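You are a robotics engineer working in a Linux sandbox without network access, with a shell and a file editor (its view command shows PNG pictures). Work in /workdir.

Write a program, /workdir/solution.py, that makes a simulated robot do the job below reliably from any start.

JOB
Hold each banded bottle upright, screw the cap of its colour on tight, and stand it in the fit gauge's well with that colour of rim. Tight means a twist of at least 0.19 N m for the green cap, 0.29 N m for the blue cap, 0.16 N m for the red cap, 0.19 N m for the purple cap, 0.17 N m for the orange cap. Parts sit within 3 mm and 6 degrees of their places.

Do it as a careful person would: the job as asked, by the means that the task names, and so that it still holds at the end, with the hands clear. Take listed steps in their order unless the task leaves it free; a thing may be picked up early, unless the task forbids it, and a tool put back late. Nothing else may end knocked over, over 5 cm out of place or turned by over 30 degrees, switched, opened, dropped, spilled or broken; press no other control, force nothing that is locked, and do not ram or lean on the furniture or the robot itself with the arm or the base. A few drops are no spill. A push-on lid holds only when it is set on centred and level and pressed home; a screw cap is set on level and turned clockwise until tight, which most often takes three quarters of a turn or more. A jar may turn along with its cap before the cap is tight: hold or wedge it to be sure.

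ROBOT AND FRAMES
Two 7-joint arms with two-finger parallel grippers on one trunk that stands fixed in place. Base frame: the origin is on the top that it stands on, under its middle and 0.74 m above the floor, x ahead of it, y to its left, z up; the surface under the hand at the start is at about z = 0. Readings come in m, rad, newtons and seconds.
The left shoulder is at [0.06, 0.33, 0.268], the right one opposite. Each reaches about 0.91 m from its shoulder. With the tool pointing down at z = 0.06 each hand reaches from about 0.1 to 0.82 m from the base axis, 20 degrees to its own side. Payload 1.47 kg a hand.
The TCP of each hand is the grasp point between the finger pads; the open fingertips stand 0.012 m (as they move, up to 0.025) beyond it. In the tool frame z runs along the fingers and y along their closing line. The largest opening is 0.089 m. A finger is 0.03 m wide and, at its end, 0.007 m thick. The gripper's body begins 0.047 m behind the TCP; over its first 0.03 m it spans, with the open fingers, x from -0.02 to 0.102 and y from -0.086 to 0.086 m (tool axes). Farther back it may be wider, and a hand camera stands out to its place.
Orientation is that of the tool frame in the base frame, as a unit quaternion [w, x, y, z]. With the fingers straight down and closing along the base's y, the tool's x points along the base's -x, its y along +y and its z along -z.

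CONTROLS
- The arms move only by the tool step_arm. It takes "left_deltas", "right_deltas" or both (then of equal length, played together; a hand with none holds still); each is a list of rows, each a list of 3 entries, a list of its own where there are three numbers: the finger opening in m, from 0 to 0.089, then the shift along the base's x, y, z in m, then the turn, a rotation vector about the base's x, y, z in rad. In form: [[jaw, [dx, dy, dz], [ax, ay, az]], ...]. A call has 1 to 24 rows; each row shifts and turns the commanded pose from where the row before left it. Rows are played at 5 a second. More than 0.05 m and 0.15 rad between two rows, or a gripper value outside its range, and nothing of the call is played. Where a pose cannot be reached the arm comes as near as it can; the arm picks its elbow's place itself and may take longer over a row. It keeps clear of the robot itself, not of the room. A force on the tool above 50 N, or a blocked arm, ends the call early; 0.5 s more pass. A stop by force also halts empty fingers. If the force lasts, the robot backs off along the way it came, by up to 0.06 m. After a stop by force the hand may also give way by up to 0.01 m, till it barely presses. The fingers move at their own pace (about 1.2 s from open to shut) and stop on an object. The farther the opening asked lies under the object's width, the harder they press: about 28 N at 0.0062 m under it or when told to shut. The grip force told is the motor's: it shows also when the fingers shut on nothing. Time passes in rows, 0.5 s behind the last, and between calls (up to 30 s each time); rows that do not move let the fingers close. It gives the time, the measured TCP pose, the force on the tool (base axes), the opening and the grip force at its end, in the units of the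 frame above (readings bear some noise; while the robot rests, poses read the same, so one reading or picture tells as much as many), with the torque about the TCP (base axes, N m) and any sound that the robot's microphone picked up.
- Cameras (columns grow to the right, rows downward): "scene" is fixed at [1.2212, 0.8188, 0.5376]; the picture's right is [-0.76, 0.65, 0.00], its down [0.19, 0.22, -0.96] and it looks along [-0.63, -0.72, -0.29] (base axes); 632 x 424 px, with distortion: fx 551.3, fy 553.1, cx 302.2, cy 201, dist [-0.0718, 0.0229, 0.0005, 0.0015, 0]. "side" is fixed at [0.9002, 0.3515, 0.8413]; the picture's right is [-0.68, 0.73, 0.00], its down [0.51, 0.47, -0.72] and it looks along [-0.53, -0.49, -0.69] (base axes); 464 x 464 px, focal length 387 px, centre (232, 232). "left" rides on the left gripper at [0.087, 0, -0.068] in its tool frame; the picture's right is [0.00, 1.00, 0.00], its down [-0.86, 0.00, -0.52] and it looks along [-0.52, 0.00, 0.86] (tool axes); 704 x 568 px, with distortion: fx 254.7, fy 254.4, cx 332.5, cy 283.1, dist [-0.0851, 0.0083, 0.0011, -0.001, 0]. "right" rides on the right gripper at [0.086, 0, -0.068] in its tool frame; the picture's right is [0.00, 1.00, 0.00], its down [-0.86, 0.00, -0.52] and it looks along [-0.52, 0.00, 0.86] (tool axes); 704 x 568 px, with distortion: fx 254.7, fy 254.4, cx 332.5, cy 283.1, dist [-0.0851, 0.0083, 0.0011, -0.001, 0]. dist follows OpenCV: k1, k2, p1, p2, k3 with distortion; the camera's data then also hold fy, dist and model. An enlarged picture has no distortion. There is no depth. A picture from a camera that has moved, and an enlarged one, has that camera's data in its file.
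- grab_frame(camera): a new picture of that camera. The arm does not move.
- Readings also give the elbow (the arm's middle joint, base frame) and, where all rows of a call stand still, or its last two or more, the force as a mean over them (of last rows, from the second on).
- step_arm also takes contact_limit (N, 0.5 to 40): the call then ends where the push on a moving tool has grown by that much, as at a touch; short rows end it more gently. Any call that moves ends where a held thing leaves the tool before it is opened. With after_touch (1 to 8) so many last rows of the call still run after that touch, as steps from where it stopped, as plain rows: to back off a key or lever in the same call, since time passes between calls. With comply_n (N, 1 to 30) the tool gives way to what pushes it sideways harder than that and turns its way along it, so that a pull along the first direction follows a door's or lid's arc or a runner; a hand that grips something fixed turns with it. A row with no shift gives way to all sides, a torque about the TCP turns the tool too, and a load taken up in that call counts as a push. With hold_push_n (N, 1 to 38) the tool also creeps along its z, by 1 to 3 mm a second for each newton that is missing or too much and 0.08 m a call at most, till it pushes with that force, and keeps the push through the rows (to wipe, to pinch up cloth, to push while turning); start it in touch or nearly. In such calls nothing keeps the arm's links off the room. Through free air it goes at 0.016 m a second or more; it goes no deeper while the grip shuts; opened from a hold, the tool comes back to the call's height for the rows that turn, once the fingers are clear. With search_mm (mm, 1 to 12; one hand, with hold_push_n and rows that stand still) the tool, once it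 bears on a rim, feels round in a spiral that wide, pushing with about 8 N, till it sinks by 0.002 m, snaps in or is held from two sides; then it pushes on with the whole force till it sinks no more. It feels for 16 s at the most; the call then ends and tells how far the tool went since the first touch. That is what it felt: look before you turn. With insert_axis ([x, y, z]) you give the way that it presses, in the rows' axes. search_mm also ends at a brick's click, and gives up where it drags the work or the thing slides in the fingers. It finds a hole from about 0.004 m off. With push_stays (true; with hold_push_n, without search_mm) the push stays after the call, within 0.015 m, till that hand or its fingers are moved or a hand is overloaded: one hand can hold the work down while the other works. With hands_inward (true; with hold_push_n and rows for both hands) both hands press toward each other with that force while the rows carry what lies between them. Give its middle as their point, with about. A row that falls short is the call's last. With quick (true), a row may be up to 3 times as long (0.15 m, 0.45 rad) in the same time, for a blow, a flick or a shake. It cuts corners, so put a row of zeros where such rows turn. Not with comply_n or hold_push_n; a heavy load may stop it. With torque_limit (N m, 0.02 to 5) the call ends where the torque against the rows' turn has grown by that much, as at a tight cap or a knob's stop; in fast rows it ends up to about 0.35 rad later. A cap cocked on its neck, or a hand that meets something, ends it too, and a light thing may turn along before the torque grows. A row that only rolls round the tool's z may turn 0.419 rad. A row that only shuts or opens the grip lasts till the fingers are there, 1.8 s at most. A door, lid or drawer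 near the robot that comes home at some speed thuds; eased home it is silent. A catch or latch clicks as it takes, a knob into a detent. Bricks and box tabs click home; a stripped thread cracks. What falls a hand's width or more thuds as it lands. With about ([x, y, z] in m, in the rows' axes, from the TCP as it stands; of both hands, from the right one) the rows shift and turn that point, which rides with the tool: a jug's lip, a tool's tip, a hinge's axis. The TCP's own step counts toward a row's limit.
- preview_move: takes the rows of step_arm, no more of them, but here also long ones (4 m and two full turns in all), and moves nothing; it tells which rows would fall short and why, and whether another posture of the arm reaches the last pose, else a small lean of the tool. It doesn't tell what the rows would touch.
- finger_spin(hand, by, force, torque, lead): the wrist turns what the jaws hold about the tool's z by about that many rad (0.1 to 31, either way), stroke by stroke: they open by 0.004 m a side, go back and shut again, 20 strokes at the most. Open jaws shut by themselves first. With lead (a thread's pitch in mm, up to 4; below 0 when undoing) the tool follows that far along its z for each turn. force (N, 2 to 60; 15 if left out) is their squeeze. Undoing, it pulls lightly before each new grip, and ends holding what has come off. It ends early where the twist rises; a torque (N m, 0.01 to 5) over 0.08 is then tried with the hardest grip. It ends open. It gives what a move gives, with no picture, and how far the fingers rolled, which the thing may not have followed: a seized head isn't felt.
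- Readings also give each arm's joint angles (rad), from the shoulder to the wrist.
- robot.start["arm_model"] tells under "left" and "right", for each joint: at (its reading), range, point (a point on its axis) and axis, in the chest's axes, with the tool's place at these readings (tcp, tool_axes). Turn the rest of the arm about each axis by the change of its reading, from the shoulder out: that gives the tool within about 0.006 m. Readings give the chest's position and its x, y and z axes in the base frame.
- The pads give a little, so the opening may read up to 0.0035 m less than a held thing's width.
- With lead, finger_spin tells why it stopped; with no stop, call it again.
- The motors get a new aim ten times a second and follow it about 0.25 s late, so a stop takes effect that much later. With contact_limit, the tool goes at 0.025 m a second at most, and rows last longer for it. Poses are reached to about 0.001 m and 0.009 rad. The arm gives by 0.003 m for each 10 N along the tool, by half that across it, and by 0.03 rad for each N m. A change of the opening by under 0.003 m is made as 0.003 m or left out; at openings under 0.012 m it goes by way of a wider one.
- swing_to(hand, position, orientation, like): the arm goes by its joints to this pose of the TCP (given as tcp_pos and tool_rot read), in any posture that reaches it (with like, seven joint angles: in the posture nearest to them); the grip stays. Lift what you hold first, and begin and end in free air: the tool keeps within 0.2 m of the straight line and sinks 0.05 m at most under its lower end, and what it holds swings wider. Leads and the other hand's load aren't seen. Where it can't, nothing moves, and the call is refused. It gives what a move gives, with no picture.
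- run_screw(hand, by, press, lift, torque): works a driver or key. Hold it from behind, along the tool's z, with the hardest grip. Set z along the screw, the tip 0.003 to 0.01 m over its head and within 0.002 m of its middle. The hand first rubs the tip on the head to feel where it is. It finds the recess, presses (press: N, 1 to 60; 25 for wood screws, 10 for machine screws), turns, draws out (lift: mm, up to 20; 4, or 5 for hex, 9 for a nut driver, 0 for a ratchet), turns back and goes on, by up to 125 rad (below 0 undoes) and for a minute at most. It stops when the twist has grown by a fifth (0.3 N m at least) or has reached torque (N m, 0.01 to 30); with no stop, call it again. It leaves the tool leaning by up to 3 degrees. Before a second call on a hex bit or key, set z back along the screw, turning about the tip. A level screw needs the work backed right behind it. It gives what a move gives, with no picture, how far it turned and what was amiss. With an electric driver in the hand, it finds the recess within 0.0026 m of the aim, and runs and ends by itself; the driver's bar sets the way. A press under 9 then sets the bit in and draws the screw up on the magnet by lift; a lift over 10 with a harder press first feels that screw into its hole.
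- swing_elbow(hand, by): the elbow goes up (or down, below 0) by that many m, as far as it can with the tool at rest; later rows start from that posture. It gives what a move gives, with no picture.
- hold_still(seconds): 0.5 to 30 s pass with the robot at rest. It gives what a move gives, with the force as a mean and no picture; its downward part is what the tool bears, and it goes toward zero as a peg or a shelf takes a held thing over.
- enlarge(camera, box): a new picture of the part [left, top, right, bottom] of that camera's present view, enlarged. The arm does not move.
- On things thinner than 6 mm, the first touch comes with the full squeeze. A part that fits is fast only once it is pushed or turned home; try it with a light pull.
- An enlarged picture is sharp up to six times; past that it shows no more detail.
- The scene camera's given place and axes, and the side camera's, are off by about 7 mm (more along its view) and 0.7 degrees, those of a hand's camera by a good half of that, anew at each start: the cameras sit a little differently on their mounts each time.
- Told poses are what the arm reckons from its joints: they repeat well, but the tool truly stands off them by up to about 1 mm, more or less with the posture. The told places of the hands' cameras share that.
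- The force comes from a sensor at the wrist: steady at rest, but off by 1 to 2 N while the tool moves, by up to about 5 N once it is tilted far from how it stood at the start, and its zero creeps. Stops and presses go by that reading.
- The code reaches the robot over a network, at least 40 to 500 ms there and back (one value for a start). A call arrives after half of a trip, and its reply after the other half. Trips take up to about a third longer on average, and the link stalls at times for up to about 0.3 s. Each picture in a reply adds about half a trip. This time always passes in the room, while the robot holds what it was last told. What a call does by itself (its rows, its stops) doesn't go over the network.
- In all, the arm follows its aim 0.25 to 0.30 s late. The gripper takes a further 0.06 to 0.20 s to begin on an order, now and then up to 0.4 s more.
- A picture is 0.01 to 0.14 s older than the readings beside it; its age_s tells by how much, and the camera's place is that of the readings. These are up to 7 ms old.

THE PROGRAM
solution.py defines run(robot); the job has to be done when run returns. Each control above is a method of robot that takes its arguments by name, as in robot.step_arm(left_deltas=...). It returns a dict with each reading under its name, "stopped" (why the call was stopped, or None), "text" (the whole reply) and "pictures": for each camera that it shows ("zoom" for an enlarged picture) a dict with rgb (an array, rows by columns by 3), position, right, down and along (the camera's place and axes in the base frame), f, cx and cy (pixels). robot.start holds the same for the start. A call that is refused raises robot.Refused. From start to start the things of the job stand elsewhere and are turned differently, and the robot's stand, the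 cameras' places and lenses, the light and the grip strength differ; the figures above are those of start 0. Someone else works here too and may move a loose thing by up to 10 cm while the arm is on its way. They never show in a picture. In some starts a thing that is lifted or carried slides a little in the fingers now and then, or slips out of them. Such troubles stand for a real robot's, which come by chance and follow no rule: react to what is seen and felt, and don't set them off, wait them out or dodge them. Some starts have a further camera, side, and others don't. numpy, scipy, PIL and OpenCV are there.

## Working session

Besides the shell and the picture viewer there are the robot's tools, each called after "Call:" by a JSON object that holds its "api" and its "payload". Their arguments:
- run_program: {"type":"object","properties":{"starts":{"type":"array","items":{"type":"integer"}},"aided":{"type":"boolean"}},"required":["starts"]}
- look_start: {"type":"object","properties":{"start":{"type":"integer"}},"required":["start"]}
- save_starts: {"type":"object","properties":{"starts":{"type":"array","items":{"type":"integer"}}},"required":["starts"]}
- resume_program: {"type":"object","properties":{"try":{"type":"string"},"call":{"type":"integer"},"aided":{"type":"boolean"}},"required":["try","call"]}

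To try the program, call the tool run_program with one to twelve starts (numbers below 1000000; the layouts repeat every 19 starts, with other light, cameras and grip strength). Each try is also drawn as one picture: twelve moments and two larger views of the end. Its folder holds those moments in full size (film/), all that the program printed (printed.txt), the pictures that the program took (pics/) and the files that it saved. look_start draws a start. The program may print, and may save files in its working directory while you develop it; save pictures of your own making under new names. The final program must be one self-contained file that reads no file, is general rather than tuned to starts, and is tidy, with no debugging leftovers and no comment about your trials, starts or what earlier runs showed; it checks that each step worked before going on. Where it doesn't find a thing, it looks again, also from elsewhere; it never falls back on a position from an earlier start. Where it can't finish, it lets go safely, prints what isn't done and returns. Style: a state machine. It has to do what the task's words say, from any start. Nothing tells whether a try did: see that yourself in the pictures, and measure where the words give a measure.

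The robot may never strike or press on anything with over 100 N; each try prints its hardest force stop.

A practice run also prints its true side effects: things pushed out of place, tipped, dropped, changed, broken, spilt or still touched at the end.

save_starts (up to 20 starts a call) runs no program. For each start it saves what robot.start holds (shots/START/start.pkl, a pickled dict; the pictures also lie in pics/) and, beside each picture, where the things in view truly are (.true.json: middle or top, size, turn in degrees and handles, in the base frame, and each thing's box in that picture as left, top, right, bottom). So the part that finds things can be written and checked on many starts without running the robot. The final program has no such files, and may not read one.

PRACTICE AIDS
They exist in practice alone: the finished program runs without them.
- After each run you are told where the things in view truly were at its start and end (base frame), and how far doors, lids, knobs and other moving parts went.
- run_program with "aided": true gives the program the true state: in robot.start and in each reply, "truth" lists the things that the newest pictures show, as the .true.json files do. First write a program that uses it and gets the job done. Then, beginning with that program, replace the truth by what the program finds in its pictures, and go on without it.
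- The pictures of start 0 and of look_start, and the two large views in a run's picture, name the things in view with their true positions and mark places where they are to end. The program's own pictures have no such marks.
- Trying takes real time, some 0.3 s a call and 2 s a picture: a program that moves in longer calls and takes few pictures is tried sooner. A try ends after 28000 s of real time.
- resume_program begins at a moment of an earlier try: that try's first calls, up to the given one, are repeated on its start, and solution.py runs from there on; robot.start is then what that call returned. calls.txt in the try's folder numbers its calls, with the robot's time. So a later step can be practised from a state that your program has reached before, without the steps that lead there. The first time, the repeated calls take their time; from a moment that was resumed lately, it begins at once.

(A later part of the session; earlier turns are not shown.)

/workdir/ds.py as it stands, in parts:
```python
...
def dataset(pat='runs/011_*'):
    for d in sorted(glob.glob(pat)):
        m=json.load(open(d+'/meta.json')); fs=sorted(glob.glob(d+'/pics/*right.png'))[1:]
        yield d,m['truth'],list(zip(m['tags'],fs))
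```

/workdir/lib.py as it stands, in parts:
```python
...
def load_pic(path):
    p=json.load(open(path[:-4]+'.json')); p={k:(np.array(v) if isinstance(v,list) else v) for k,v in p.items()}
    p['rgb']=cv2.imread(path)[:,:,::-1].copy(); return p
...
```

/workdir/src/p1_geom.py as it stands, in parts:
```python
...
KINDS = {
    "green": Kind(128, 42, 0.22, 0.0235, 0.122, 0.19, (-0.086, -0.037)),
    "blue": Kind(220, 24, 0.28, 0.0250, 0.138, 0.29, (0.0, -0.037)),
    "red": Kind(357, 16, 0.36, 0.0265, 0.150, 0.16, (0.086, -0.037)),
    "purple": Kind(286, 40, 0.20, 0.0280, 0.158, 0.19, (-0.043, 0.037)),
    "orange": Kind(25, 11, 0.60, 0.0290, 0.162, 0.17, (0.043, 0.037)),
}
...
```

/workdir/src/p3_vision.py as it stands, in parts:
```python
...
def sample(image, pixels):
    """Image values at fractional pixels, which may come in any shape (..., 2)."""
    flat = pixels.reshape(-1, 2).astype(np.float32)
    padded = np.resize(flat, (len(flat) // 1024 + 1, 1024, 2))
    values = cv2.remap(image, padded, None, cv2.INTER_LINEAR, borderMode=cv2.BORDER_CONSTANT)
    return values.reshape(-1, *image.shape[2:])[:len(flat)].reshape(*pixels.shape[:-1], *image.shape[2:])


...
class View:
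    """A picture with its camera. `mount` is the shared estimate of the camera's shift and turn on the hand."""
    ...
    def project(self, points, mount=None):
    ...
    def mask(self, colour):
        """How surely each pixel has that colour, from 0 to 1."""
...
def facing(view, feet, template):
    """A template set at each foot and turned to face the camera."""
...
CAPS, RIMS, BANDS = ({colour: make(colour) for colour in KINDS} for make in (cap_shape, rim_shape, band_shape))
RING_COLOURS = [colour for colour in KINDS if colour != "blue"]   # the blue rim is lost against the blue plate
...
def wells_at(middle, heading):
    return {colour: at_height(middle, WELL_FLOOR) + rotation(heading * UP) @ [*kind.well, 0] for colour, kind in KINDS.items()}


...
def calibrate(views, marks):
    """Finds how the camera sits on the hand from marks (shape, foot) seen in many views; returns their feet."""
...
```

```bash
cd /workdir && cat src/dev_job1.py src/dev_t2.py; cat ds.py v1.py lib.py
```

```text
np.set_printoptions(precision=4,suppress=True,linewidth=220)
TRUTH={}
_call=Link.call
def _logged(self,control,**a):
    r=_call(self,control,**a)
    for t in r.get('truth',[]) or []: TRUTH[t['name']]=t
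    if r.get('stopped'): print('   STOP',control,r['stopped'][:150])
    ex=[l for l in r['text'].split('\n') if l and not l.startswith(('left_','right_','chest','time','right joints','left joints','stopped'))]
    if ex and control not in('grab_frame','enlarge'): print('   TEXT',control,[e[:200] for e in ex])
    return r
Link.call=_logged
def show(a,tag):
    print(f"[{a.link.readings['time']:.1f}] {tag} {a.name[0]}",a.position,'F',a.force,'Tz',a.twist,'gap',a.gap,a.reading('grip_force'),'q',a.joints.round(2))
def rectd(P,t):
    y=np.radians(t['yaw']); d=P-np.array(t['centre'][:2]); a=np.abs(d@[np.cos(y),np.sin(y)])-t['size'][0]/2; b=np.abs(d@[-np.sin(y),np.cos(y)])-t['size'][1]/2
    return np.hypot(np.maximum(a,0),np.maximum(b,0))
def bestP(T,W,C):
    W={k:v[:2] for k,v in W.items()}; C={k:v[:2] for k,v in C.items()}
    G=np.stack(np.meshgrid(np.arange(.1,.7,.005),np.arange(-.3,.3,.005)),-1).reshape(-1,2); w=G.sum(1)/2**.5
    dw=np.min([np.linalg.norm(G-p,axis=1) for p in W.values()],0); dc=np.min([np.linalg.norm(G-p,axis=1) for p in C.values()],0)
    db=np.minimum(rectd(G,T['fit gauge']),rectd(G,T['cap tray']) if 'cap tray' in T else 1); de=.355-w; r=np.linalg.norm(G-[.06,-.33],axis=1)
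    sc=np.minimum.reduce([db-.029,de-.029,dw-.095,dc-.085,.63-r,w-.23,.64-np.linalg.norm(G-[.06,.33],axis=1),(G@[1,-1]-np.mean(list(C.values()),0)@[1,-1]),np.mean(list(W.values()),0)@[1,-1]-G@[1,-1]+.05]); i=sc.argmax()
    return at_height(G[i],0)
def foot(n): t=TRUTH[n]; return np.array([*t['centre'][:2],t['foot_top_z'][0]])
class Job:
    def __init__(s,robot):
        s.link=Link(robot); s.left=Arm(s.link,'left'); s.right=Arm(s.link,'right'); s.world=World(); s.plan=Planner(s.world,s.left,s.right)
        for t in robot.start.get('truth',[]): TRUTH[t['name']]=t
    def pic(s,cam='right'): return s.link.call('grab_frame',camera=cam)['pictures'][cam]
    def survey(s):
        L,R,w=s.left,s.right,s.world
        L.glide(at_height(L.position,max(.3,L.position[2])))
        L.swing(np.array([-.4,.2,0,1.5,0,1.3,-2.4])); show(L,'park')
        L.swing(np.array([2.4,-.25,-2.65,1.45,0,1.2,-2.4]),stride=4); show(L,'flip')
        p=R.chain.shoulder*[1,1,0]+heading_vector(.45)*.43+.33*UP
        s.plan.travel(p,tool_axes(.45,.5)); show(R,'over'); s.pic()
        g=TRUTH['fit gauge']; Rz=rotation(UP*np.radians(g['yaw']))
        for c,k in KINDS.items():
            w.wells[c]=at_height(g['centre'],WELL_FLOOR)+Rz@[*k.well,0]; w.caps[c]=foot(c+' cap'); w.bottles[c]=foot(c+' banded bottle')
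        G=at_height(g['centre'],.21); az=R.bearing(G)
        for d in(-2.3,-.8,.8,2.3): s.plan.travel(G,tool_axes(az+d)); s.pic()
        C=at_height(np.mean(list(w.caps.values()),0),.15)
        for d in (-2.4,-1.0):
            pose=s.plan.best_pose(s.plan.upright_poses(C,R.bearing(C)+d),.089); s.plan.travel(*pose); s.pic()
        w.stand=bestP(TRUTH,w.wells,w.caps)
        s.plan.travel(at_height(w.stand,.3)-.04*heading_vector(R.bearing(w.stand)),tool_axes(R.bearing(w.stand),.3)); s.pic()
        B=np.mean(list(w.bottles.values()),0); az=R.bearing(B)
        s.plan.travel(at_height(B,.3)-.2*heading_vector(az),tool_axes(az,1.0)); s.pic()
        s.vh,gap=s.plan.vise_heading(w.stand,w.posts()); print('stand',w.stand,np.degrees(s.vh),gap)
        s.hold=body_grip(w.stand,s.vh); p,ax=s.hold; s.back=p-ax[:,2]*s.plan.VISE_BACK
        L.set_jaws(.08)
        L.swing(s.plan.vise_posture(s.back+.15*UP,ax)); show(L,'high'); L.swing(s.plan.vise_posture(s.back+.06*UP,ax)); L.glide(s.back,ax); show(L,'wait')
    def one(s,c):
        L,R,w,k,plan=s.left,s.right,s.world,KINDS[c],s.plan
        b=w.bottles[c]; az=R.bearing(b); mouth=b+UP*k.height; poses=[]
        for t in np.radians([0,15,30,40,50,58]):
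            for dh in ([0,.8,-.8,1.57,-1.57] if t==0 else [0,.3,-.3]): poses.append((*neck_grip(mouth,az+dh,t),.01*t+.001*abs(dh)))
        p,ax=plan.best_pose(poses,.055,rise=.2,without=c); tilt=np.arccos(-ax[2,2]); print('==',c,'tilt',np.degrees(tilt).round())
        R.set_jaws(.055); plan.travel(p+.07*UP,ax); s.pic()
        print('moved',foot(c+' banded bottle')-b)
        R.glide(p,ax,pace=.015); R.set_jaws(0); show(R,'neck'); del w.bottles[c]
        R.glide(p+.03*UP,ax,pace=.015); s.pic(); show(R,'lifted'); print(TRUTH[c+' banded bottle'])
        load=bottle_balls(c,b); load[:,:3]=(load[:,:3]-p)@ax
        az=R.bearing(w.stand); hd=s.vh+np.pi/2
        p2,ax2=plan.best_pose([(*neck_grip(w.stand+UP*k.height,az+d,tilt),.002*abs(d)) for d in(0,-.4,.4,-.8,.8)],.055,rise=.2)
        plan.travel(p2+.012*UP,ax2,load); s.pic('left'); print(TRUTH[c+' banded bottle'])
        R.lower(.02,3); show(R,'down'); print('dz',R.position[2]-p2[2])
        R.set_jaws(.055); R.glide(p2+.05*UP,ax2); w.bottles[c]=w.stand.copy(); s.pic(); s.pic('left'); print(TRUTH[c+' banded bottle'])
        L.glide(*s.hold,pace=.02); L.set_jaws(0); show(L,'hold'); s.pic('left'); s.pic(); print(TRUTH[c+' banded bottle'])
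        mouth=w.stand+UP*k.height
        for hd in (s.vh+np.pi,s.vh+np.pi/2):
            R.glide(mouth+.03*UP,tool_axes(hd)); R.glide(mouth+.007*UP); f0=R.force; R.set_jaws(0); show(R,'feel'); print('   dF',(R.force-f0)@R.axes,L.force); R.set_jaws(.05)
        R.glide(mouth+.04*UP)
        cap=w.caps.pop(c); p,ax=plan.best_pose(plan.upright_poses(cap+UP*.027),.055,rise=.17)
        R.set_jaws(.055); plan.travel(p+.06*UP,ax); s.pic(); print('moved',foot(c+' cap')-cap)
        R.glide(p,ax,pace=.015,within=.001); R.set_jaws(0); show(R,'cap'); R.glide(p+.03*UP,ax); s.pic(); print(TRUTH[c+' cap'])
        az=R.bearing(mouth); ax=tool_axes(az+2.75)
        plan.travel(mouth+.045*UP,ax,np.array([[0,0,.018,.021]])); s.pic('left'); s.pic()
        d=foot(c+' banded bottle')-foot(c+' cap'); print('off',d)
        e=s.err.pop(0)
        R.glide(at_height(R.position+d,mouth[2]+.031)+e,ax,within=.001); R.lower(.025,4); show(R,'touch'); print('err',e,'depth',mouth[2]+.027-R.position[2]); s.pic('left'); print(TRUTH[c+' cap'],TRUTH[c+' banded bottle'])
        if mouth[2]+.027-R.position[2]<.007:
            s.link.call('step_arm',right_deltas=[[0,[0,0,0],[0,0,0]]]*4,hold_push_n=5,search_mm=5); show(R,'search'); print('depth',mouth[2]+.027-R.position[2])
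        total=0
        for stroke in range(4):
            j=R.joints[6]; st=R.step(turn=-UP*(2.8-j),turn_pace=.15,hold_push_n=4,torque_limit=.07); total+=R.joints[6]-j; show(R,f'stroke {total:.2f}')
            if st and R.joints[6]<2.0: break
            R.set_jaws(.05); R.glide(at_height(R.position,mouth[2]+.012)); R.step(turn=UP*(R.joints[6]+(2.75 if not st else 0)),turn_pace=.4); show(R,'back'); R.set_jaws(0); show(R,'regrip')
            if st: break
        o=[]
        for i in range(20):
            R.step(turn=-UP*.05,turn_pace=.05); s.pic('left'); o.append((round(R.twist,2),round(L.twist,2),int(TRUTH[c+' cap']['yaw']),int(TRUTH[c+' banded bottle']['yaw'])))
            if R.twist>k.tight+.12: break
        print(*o); print(TRUTH[c+' cap'],TRUTH[c+' banded bottle'])
        L.set_jaws(.08); L.glide(s.back,s.hold[1]); show(R,'free'); hang=R.position[2]; del w.bottles[c]
        load=bottle_balls(c,w.stand); load[:,:3]=(load[:,:3]-R.position)@R.axes
        well=w.wells[c]; p,ax=plan.best_pose(plan.upright_poses(well+hang*UP),.055,rise=.18)
        R.glide(R.position+.02*UP); e=s.err2.pop(0)
        plan.travel(p+.065*UP,ax,load); s.pic(); show(R,'over well'); print(well,TRUTH[c+' banded bottle'])
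        R.glide(p+.048*UP+e,ax,within=.001); R.lower(.056,5); show(R,'in well'); print('err',e,'dz',R.position[2]-p[2])
        if R.position[2]-p[2]>.01:
            s.link.call('step_arm',right_deltas=[[0,[0,0,0],[0,0,0]]]*4,hold_push_n=5,search_mm=6); show(R,'search'); print('dz',R.position[2]-p[2])
        R.set_jaws(.052); R.glide(R.position+.06*UP); s.pic(); print(well,TRUTH[c+' banded bottle']); w.bottles[c]=well.copy()
    def run(s):
        s.err=[np.array(e)/1000 for e in[(0,0,0),(1.5,0,0),(0,2.5,0),(-3.5,0,0),(0,0,0)]]
        s.err2=[np.array(e)/1000 for e in[(0,0,0),(2,0,0),(0,3,0),(-4,0,0),(0,0,0)]]
        s.survey(); todo=list(KINDS)
        while todo:
            c=min(todo,key=lambda c:norm((s.world.bottles[c]-s.right.chain.shoulder)[:2])); todo.remove(c); s.one(c)
def run(robot):
    Job(robot).run()
import json
def run(robot):
    s=Job(robot); L,R,w,plan=s.left,s.right,s.world,s.plan; tags=[]
    def pic(t): s.pic(); tags.append(t)
    L.glide(at_height(L.position,max(.3,L.position[2])))
    L.swing(np.array([-.4,.2,0,1.5,0,1.3,-2.4]))
    L.swing(np.array([2.4,-.25,-2.65,1.45,0,1.2,-2.4]),stride=4)
    base=R.chain.shoulder*[1,1,0]
    for b,r,z,h,t in((45,.43,.33,45,.15),(5,.45,.32,-25,1.0),(-35,.45,.32,-5,1.0)):
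        plan.travel(base+heading_vector(np.radians(b))*r+z*UP,tool_axes(np.radians(h),t)); pic('over')
    g=TRUTH['fit gauge']; Rz=rotation(UP*np.radians(g['yaw']))
    for c,k in KINDS.items():
        w.wells[c]=at_height(g['centre'],WELL_FLOOR)+Rz@[*k.well,0]; w.caps[c]=foot(c+' cap'); w.bottles[c]=foot(c+' banded bottle')
    G=at_height(g['centre'],.21); az=R.bearing(G)
    for d in(-2.3,-.8,.8,2.3): plan.travel(G,tool_axes(az+d)); pic('gauge')
    C=at_height(np.mean(list(w.caps.values()),0),.15)
    for d in (0.6,-2.0):
        plan.travel(*plan.best_pose(plan.upright_poses(C,R.bearing(C)+d),.089)); pic('caps')
    for c in sorted(KINDS,key=lambda c:norm(w.bottles[c]-base))[::2]:
        plan.travel(*plan.best_pose(plan.view_poses(c,w.bottles[c]),.089)); pic(c)
    json.dump(dict(tags=tags,truth=TRUTH),open('meta.json','w'))
import glob,json,numpy as np,cv2
from lib import load_pic
def dataset(pat='runs/011_*'):
    for d in sorted(glob.glob(pat)):
        m=json.load(open(d+'/meta.json')); fs=sorted(glob.glob(d+'/pics/*right.png'))[1:]
        yield d,m['truth'],list(zip(m['tags'],fs))
exec(open('src/p1_geom.py').read()); exec(open('src/p3_vision.py').read())
from ds import *
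import time,sys
np.set_printoptions(precision=1,suppress=True,linewidth=220)
def tfoot(T,n): t=T[n]; return np.array([*t['centre'][:2],t['foot_top_z'][0]])
for d,T,fs in dataset():
    t0=time.time(); mount=np.zeros(6); V=[(t,View(load_pic(f),mount)) for t,f in fs]
    over=[v for t,v in V if t=='over']
    wells=find_gauge(over); caps={c:find_loose(CAPS[c],over[:1],TRAY_FLOOR,wells) for c in KINDS}
    g=T['fit gauge']; TW=wells_at(np.array(g['centre']),np.radians(g['yaw']))
    print(d,'coarse',np.array([norm(wells[c]-TW[c]) for c in KINDS])*1000,np.array([norm(caps[c]-tfoot(T,c+' cap')) if caps[c] is not None else -1 for c in KINDS])*1000,round(time.time()-t0,1))
    marks=[(RIMS[c],wells[c]) for c in RING_COLOURS]+[(CAPS[c],caps[c]) for c in KINDS]
    feet=calibrate([v for t,v in V[:9]],marks); S,res=calibrate.info
    print('  mount',mount[:3]*1000,np.degrees(mount[3:])*10,'n',sum(len(s[1]) for s in S),'rms %.2f'%np.sqrt(np.mean(res.fun[:-24]**2)),'err',((feet-np.array([TW[c] for c in RING_COLOURS]+[tfoot(T,c+' cap') for c in KINDS]))[:,:2]*1000).ravel(),round(time.time()-t0,1))
    W=dict(zip(RING_COLOURS,feet)); m,h=gauge_pose(W); print('  local',np.array([((W[c]-m)@rotation(h*UP))[:2]*1000 for c in W]).ravel())
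    o=[]
    for c in KINDS:
        f=find_loose(BANDS[c],[v for t,v in V[:7]],.002,W); tf=tfoot(T,c+' banded bottle'); o.append(f'{c[0]} '+('none' if f is None else '%.0f'%(1000*norm((f-tf)[:2]))))
        for t,v in V:
            if t==c:
                f0,sc=BANDS[c].search(v,tf,.012); f1,sh=BANDS[c].fit(v,f0); e=rotation(-heading_of(v.position-tf)*UP); o.append(f'[{sc:.2f} {sh:.2f} {(e@(f0-tf))[:2]*1000} {(e@(f1-tf))[:2]*1000}]')
    print('  ',*o,round(time.time()-t0,1))
import json,pickle,glob,numpy as np,cv2
def load_truth(s):
    T={}
    for f in glob.glob(f'shots/{s}/pics/*.true.json'):
        for t in json.load(open(f))['things']: T[t['name']]=t
    return T
def load_start(s): return pickle.load(open(f'shots/{s}/start.pkl','rb'))
def load_pic(path):
    p=json.load(open(path[:-4]+'.json')); p={k:(np.array(v) if isinstance(v,list) else v) for k,v in p.items()}
    p['rgb']=cv2.imread(path)[:,:,::-1].copy(); return p
def project(p,X):
    X=np.asarray(X,float)-p['position']
    z=X@p['along']; x=X@p['right']/z; y=X@p['down']/z
    if p.get('dist') is not None:
        k1,k2,p1,p2,k3=p['dist']; r2=np.minimum(x*x+y*y,5); g=1+k1*r2+k2*r2*r2+k3*r2**3
        x,y=x*g+2*p1*x*y+p2*(r2+2*x*x), y*g+p1*(r2+2*y*y)+2*p2*x*y
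    u=p['f']*x+p['cx']; v=p.get('fy',p['f'])*y+p['cy']
    return np.stack([np.where(z>0,u,-1e4),np.where(z>0,v,-1e4)],-1)
def ortho(p,z,x0,x1,y0,y1,res):
    xs=np.arange(x1,x0,-res); ys=np.arange(y1,y0,-res)
    X=np.stack(np.broadcast_arrays(xs[:,None],ys[None,:],z),-1)
    uv=project(p,X).astype(np.float32)
    return cv2.remap(p['rgb'],uv[...,0],uv[...,1],cv2.INTER_LINEAR)
```

```bash
cd /workdir && ls runs; ls runs/011_start*/ | head -30; cat mont.py; python3 - <<'E'
from ds import *
for d,T,fs in dataset():
    print(d,[t for t,f in fs]); 
for k,v in T.items(): print(k,v)
E
d=$(ls -d runs/011_* | head -1); python3 mont.py v/m.png 3 0.8 $(ls $d/pics/*right.png | tail -12)
```

```text
002_start0
003_start1
004_start1
005_start1
006_start14
006_start15
006_start17
006_start18
006_start2
006_start3
006_start6
006_start8
008_start10
009_start10
010_start10
011_start100
011_start1001
011_start19
011_start20
011_start23
011_start26
011_start28
011_start31
011_start32
011_start33
011_start35
011_start36
runs/011_start100/:
calls.txt
film
film.png
meta.json
pics
printed.txt
solution.py

runs/011_start1001/:
calls.txt
film
film.png
meta.json
pics
printed.txt
solution.py

runs/011_start19/:
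calls.txt
film
film.png
meta.json
pics
printed.txt
solution.py

runs/011_start20/:
calls.txt
film
import cv2,sys,numpy as np
def mont(files,out,cols,scale=1.0):
    ims=[cv2.imread(f) for f in files]
    h=max(i.shape[0] for i in ims); w=max(i.shape[1] for i in ims)
    rows=(len(ims)+cols-1)//cols
    M=np.zeros((rows*h,cols*w,3),np.uint8)
    for k,i in enumerate(ims):
        M[k//cols*h:k//cols*h+i.shape[0],k%cols*w:k%cols*w+i.shape[1]]=i
    if scale!=1: M=cv2.resize(M,None,fx=scale,fy=scale,interpolation=cv2.INTER_AREA if scale<1 else cv2.INTER_CUBIC)
    cv2.imwrite(out,M)
if __name__=='__main__':
    mont(sys.argv[4:],sys.argv[1],int(sys.argv[2]),float(sys.argv[3]))
runs/011_start100 ['over', 'over', 'over', 'gauge', 'gauge', 'gauge', 'gauge', 'caps', 'caps', 'purple', 'green', 'blue']
runs/011_start1001 ['over', 'over', 'over', 'gauge', 'gauge', 'gauge', 'gauge', 'caps', 'caps', 'orange', 'green', 'red']
runs/011_start19 ['over', 'over', 'over', 'gauge', 'gauge', 'gauge', 'gauge', 'caps', 'caps', 'purple', 'green', 'orange']
runs/011_start20 ['over', 'over', 'over', 'gauge', 'gauge', 'gauge', 'gauge', 'caps', 'caps', 'purple', 'orange', 'blue']
runs/011_start23 ['over', 'over', 'over', 'gauge', 'gauge', 'gauge', 'gauge', 'caps', 'caps', 'purple', 'red', 'blue']
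runs/011_start26 ['over', 'over', 'over', 'gauge', 'gauge', 'gauge', 'gauge', 'caps', 'caps', 'purple', 'blue', 'orange']
runs/011_start28 ['over', 'over', 'over', 'gauge', 'gauge', 'gauge', 'gauge', 'caps', 'caps', 'blue', 'green', 'red']
runs/011_start31 ['over', 'over', 'over', 'gauge', 'gauge', 'gauge', 'gauge', 'caps', 'caps', 'orange', 'green', 'blue']
runs/011_start32 ['over', 'over', 'over', 'gauge', 'gauge', 'gauge', 'gauge', 'caps', 'caps', 'orange', 'green', 'red']
runs/011_start33 ['over', 'over', 'over', 'gauge', 'gauge', 'gauge', 'gauge', 'caps', 'caps', 'purple', 'orange', 'red']
runs/011_start35 ['over', 'over', 'over', 'gauge', 'gauge', 'gauge', 'gauge', 'caps', 'caps', 'purple', 'red', 'orange']
runs/011_start36 ['over', 'over', 'over', 'gauge', 'gauge', 'gauge', 'gauge', 'caps', 'caps', 'purple', 'green', 'blue']
fit gauge {'name': 'fit gauge', 'centre': [0.321, -0.22, 0.027], 'size': [0.27, 0.164, 0.054], 'yaw': 122.0, 'tilt': 0, 'foot_top_z': [0.0, 0.054]}
green banded bottle {'name': 'green banded bottle', 'centre': [0.585, -0.278, 0.065], 'size': [0.047, 0.047, 0.122], 'yaw': 135.0, 'tilt': 0, 'foot_top_z': [0.004, 0.126]}
blue banded bottle {'name': 'blue banded bottle', 'centre': [0.781, -0.362, 0.069], 'size': [0.05, 0.05, 0.138], 'yaw': -121.0, 'tilt': 0, 'foot_top_z': [0.0, 0.138]}
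red banded bottle {'name': 'red banded bottle', 'centre': [0.549, -0.502, 0.075], 'size': [0.053, 0.053, 0.15], 'yaw': -40.0, 'tilt': 0, 'foot_top_z': [0.0, 0.15]}
purple banded bottle {'name': 'purple banded bottle', 'centre': [0.573, -0.378, 0.083], 'size': [0.056, 0.056, 0.158], 'yaw': -65.0, 'tilt': 0, 'foot_top_z': [0.004, 0.162]}
orange banded bottle {'name': 'orange banded bottle', 'centre': [0.658, -0.345, 0.085], 'size': [0.058, 0.058, 0.162], 'yaw': 133.0, 'tilt': 0, 'foot_top_z': [0.004, 0.166]}
green cap {'name': 'green cap', 'centre': [0.147, 0.052, 0.013], 'size': [0.042, 0.042, 0.018], 'yaw': 58.0, 'tilt': 0, 'foot_top_z': [0.004, 0.022]}
blue cap {'name': 'blue cap', 'centre': [0.125, 0.15, 0.013], 'size': [0.042, 0.042, 0.018], 'yaw': 58.0, 'tilt': 0, 'foot_top_z': [0.004, 0.022]}
red cap {'name': 'red cap', 'centre': [0.244, 0.077, 0.013], 'size': [0.042, 0.042, 0.018], 'yaw': 58.0, 'tilt': 0, 'foot_top_z': [0.004, 0.022]}
purple cap {'name': 'purple cap', 'centre': [0.185, 0.113, 0.013], 'size': [0.042, 0.042, 0.018], 'yaw': 58.0, 'tilt': 0, 'foot_top_z': [0.004, 0.022]}
orange cap {'name': 'orange cap', 'centre': [0.087, 0.089, 0.013], 'size': [0.042, 0.042, 0.018], 'yaw': 58.0, 'tilt': 0, 'foot_top_z': [0.004, 0.022]}
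bottle tray {'name': 'bottle tray', 'centre': [0.612, -0.371, 0.006], 'size': [0.27, 0.19, 0.011], 'yaw': 135.0, 'tilt': 0, 'foot_top_z': [0.0, 0.011]}
cap tray {'name': 'cap tray', 'centre': [0.166, 0.083, 0.006], 'size': [0.23, 0.16, 0.011], 'yaw': 148.0, 'tilt': 0, 'foot_top_z': [0.0, 0.011]}
```

View /workdir/v/m.png

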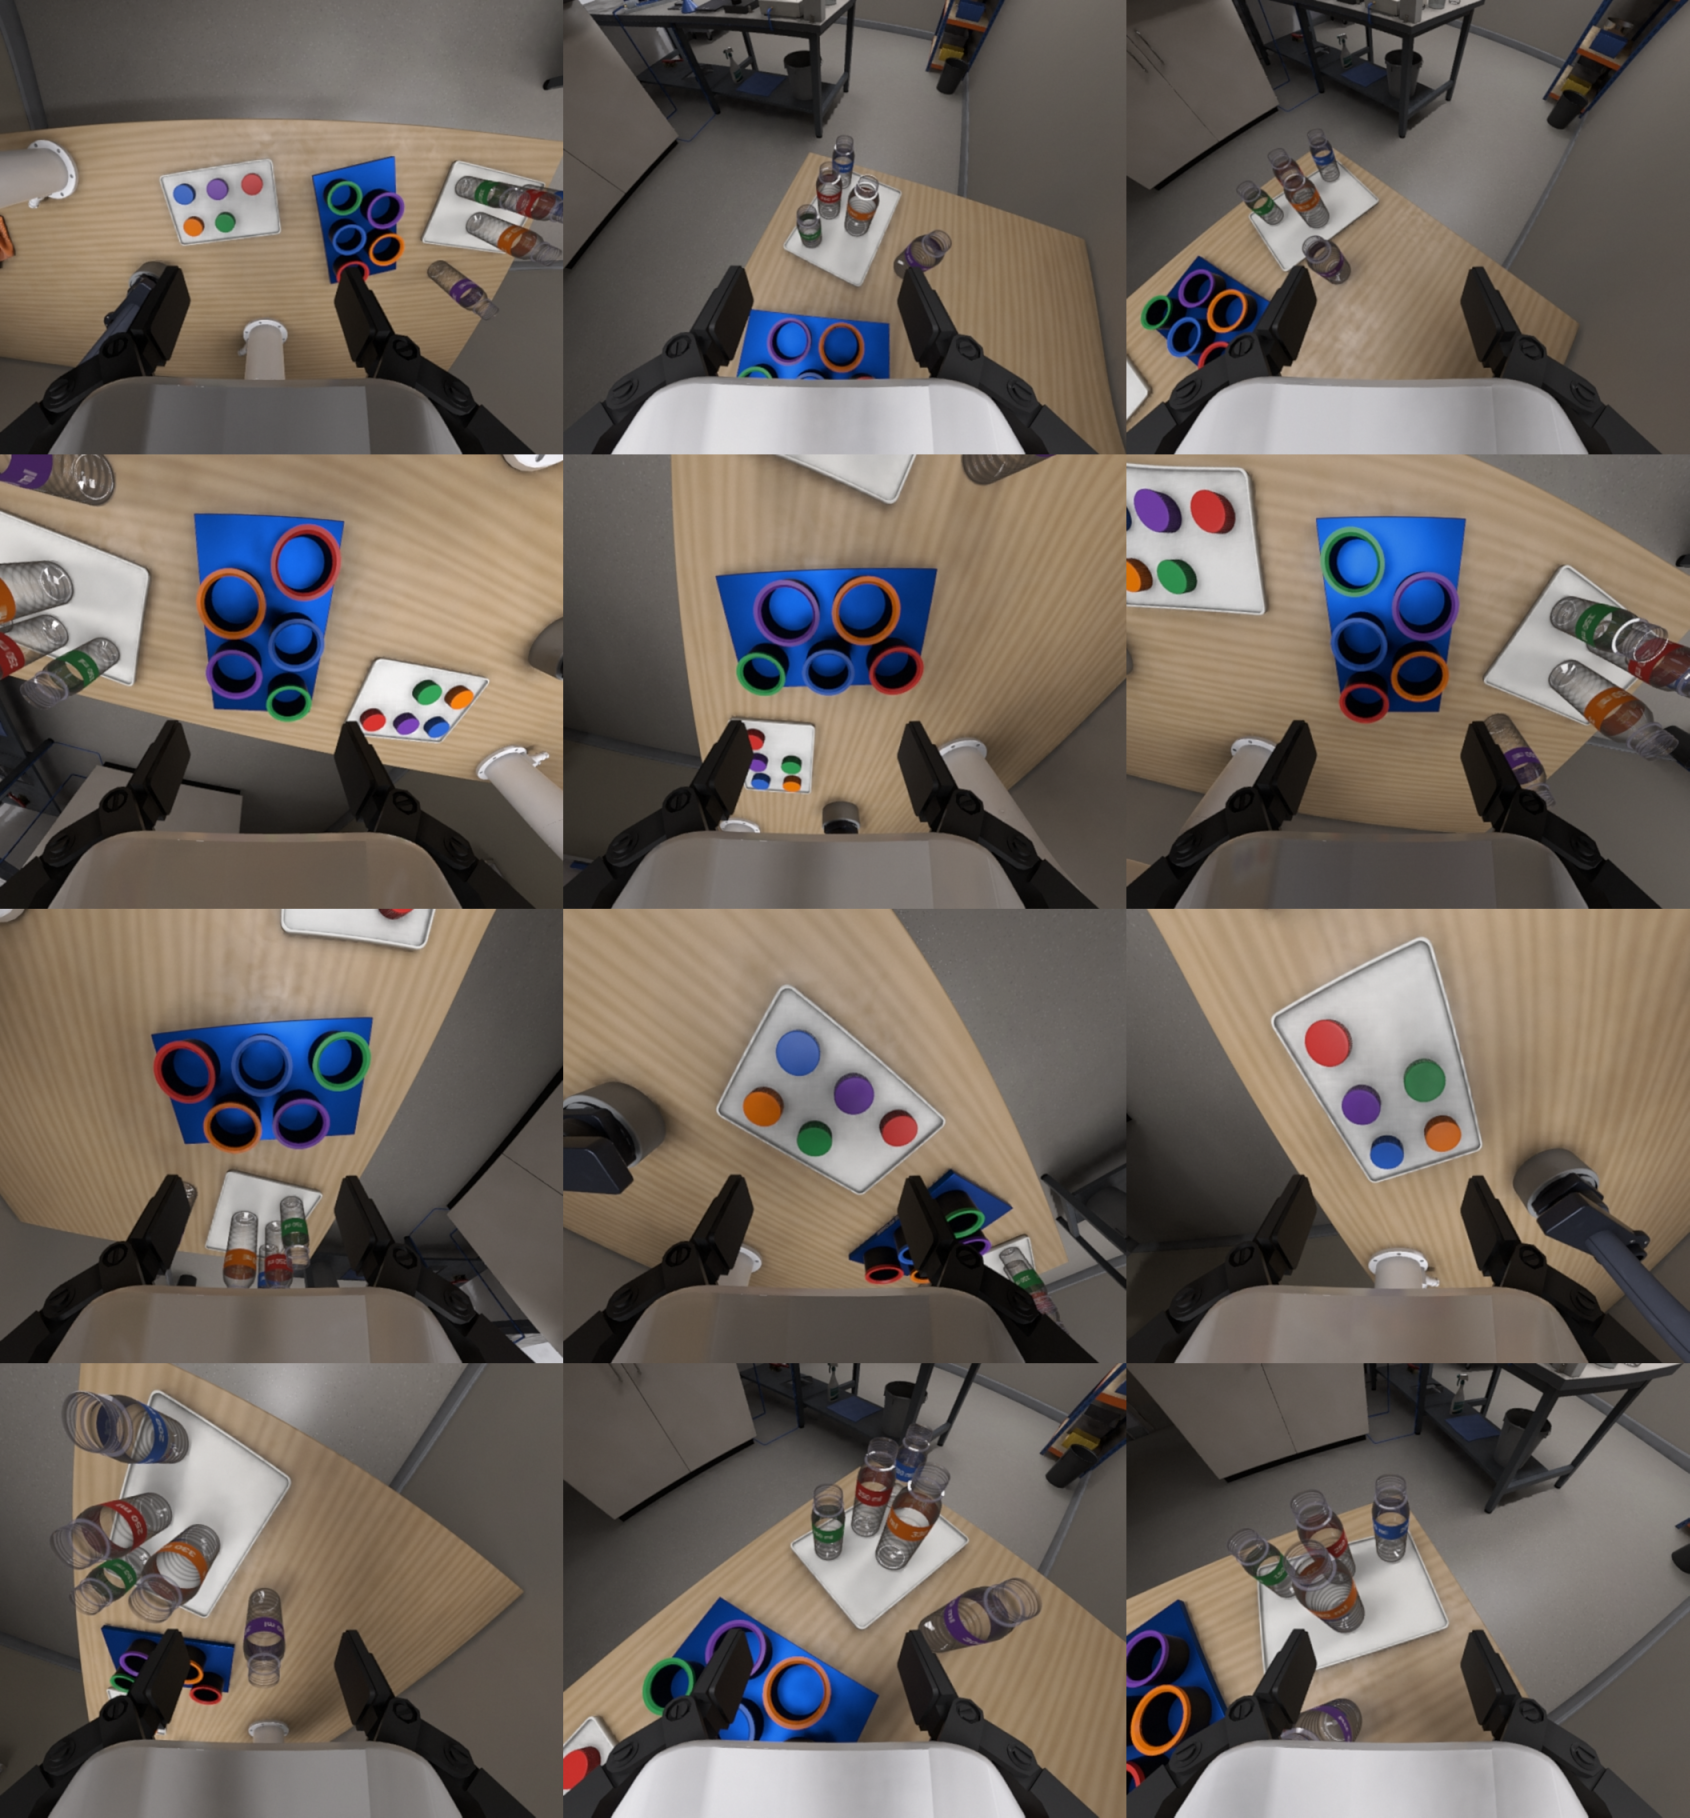

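```bash
cd /workdir && sed -i 's/(-0.086, -0.037)/(-0.088, -0.038)/; s/(0.0, -0.037)/(0.0, -0.038)/; s/(0.086, -0.037)/(0.088, -0.038)/; s/(-0.043, 0.037)/(-0.044, 0.038)/; s/(0.043, 0.037)/(0.044, 0.038)/' src/p1_geom.py && cat > v2.py <<'E'
exec(open('src/p1_geom.py').read()); exec(open('src/p3_vision.py').read())
from ds import *
import time,sys,pickle
np.set_printoptions(precision=1,suppress=True,linewidth=220)
def tfoot(T,n): t=T[n]; return np.array([*t['centre'][:2],t['foot_top_z'][0]])
res={c:[] for c in KINDS}; M={}; tiles={c:[] for c in KINDS}
for d,T,fs in dataset():
    mount=np.zeros(6); V=[(t,View(load_pic(f),mount)) for t,f in fs]
    g=T['fit gauge']; TW=wells_at(np.array(g['centre']),np.radians(g['yaw']))
    marks=[(RIMS[c],TW[c]) for c in RING_COLOURS]+[(CAPS[c],tfoot(T,c+' cap')) for c in KINDS]
    feet=calibrate([v for t,v in V[:9]],marks); M[d]=mount.copy()
    for t,v in V[9:]:
        tf=tfoot(T,t+' banded bottle'); r=KINDS[t].radius
        zs=np.arange(0.17,0.0,-.0005); an=np.radians(np.arange(-90,91,1.0))
        tpl=np.stack(np.broadcast_arrays(r*np.cos(an)[None],r*np.sin(an)[None],zs[:,None]),-1)
        P=facing(v,tf,tpl.reshape(-1,3)).reshape(tpl.shape)
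        im=sample(v.rgb,v.project(P)); m=sample(v.mask(t),v.project(P))
        prof=np.percentile(m[:,50:131],70,axis=1); sat=np.percentile(sample(v.hsv[...,1].copy(),v.project(P))[:,50:131],70,axis=1)
        i=np.argmax(np.convolve(prof,np.ones(40),'same')); 
        lo=i
        while lo<len(zs)-1 and prof[lo]>.5: lo+=1
        hi=i
        while hi>0 and prof[hi]>.5: hi-=1
        res[t].append((zs[lo]*1000,zs[hi]*1000)); tiles[t].append(im)
pickle.dump(M,open('mounts.pkl','wb'))
for c in KINDS: a=np.array(res[c]); print(c,KINDS[c].height,np.median(a,0),np.median(a,0)/KINDS[c].height/10,a.T)
rows=[np.hstack((tiles[c]+[np.zeros_like(tiles[c][0])]*9)[:9]) for c in KINDS]
cv2.imwrite('v/m.png',(np.vstack(rows)[...,::-1]*255).astype(np.uint8))
E
python3 v2.py
```

```text
green 0.122 [50.5 78.5] [41.4 64.3] [[49.5 46.5 51.  50.  52.  50.5 51. ]
 [77.5 76.  78.  78.5 80.  79.5 79. ]]
blue 0.138 [64.5 92.5] [46.7 67. ] [[62.  68.  64.5 66.  63.5 65.  64. ]
 [90.  94.5 92.5 94.5 92.5 92.5 93. ]]
red 0.15 [ 73.5 102.7] [49.  68.5] [[ 69.5  73.5  73.   73.5  75.   76. ]
 [100.5 102.5 102.  105.5 103.  104. ]]
purple 0.158 [ 80.5 108.7] [50.9 68.8] [[ 80.5  79.5  79.5  81.5  81.5  80.   80.5  81.5]
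 [110.  107.  106.5 108.5 110.  108.5 109.5 109. ]]
orange 0.162 [ 84. 112.] [51.9 69.1] [[ 77.   82.   84.5  85.   83.5  81.5  85.   99. ]
 [107.5 111.5 114.  112.  112.5 112.  110.5 114.5]]
```

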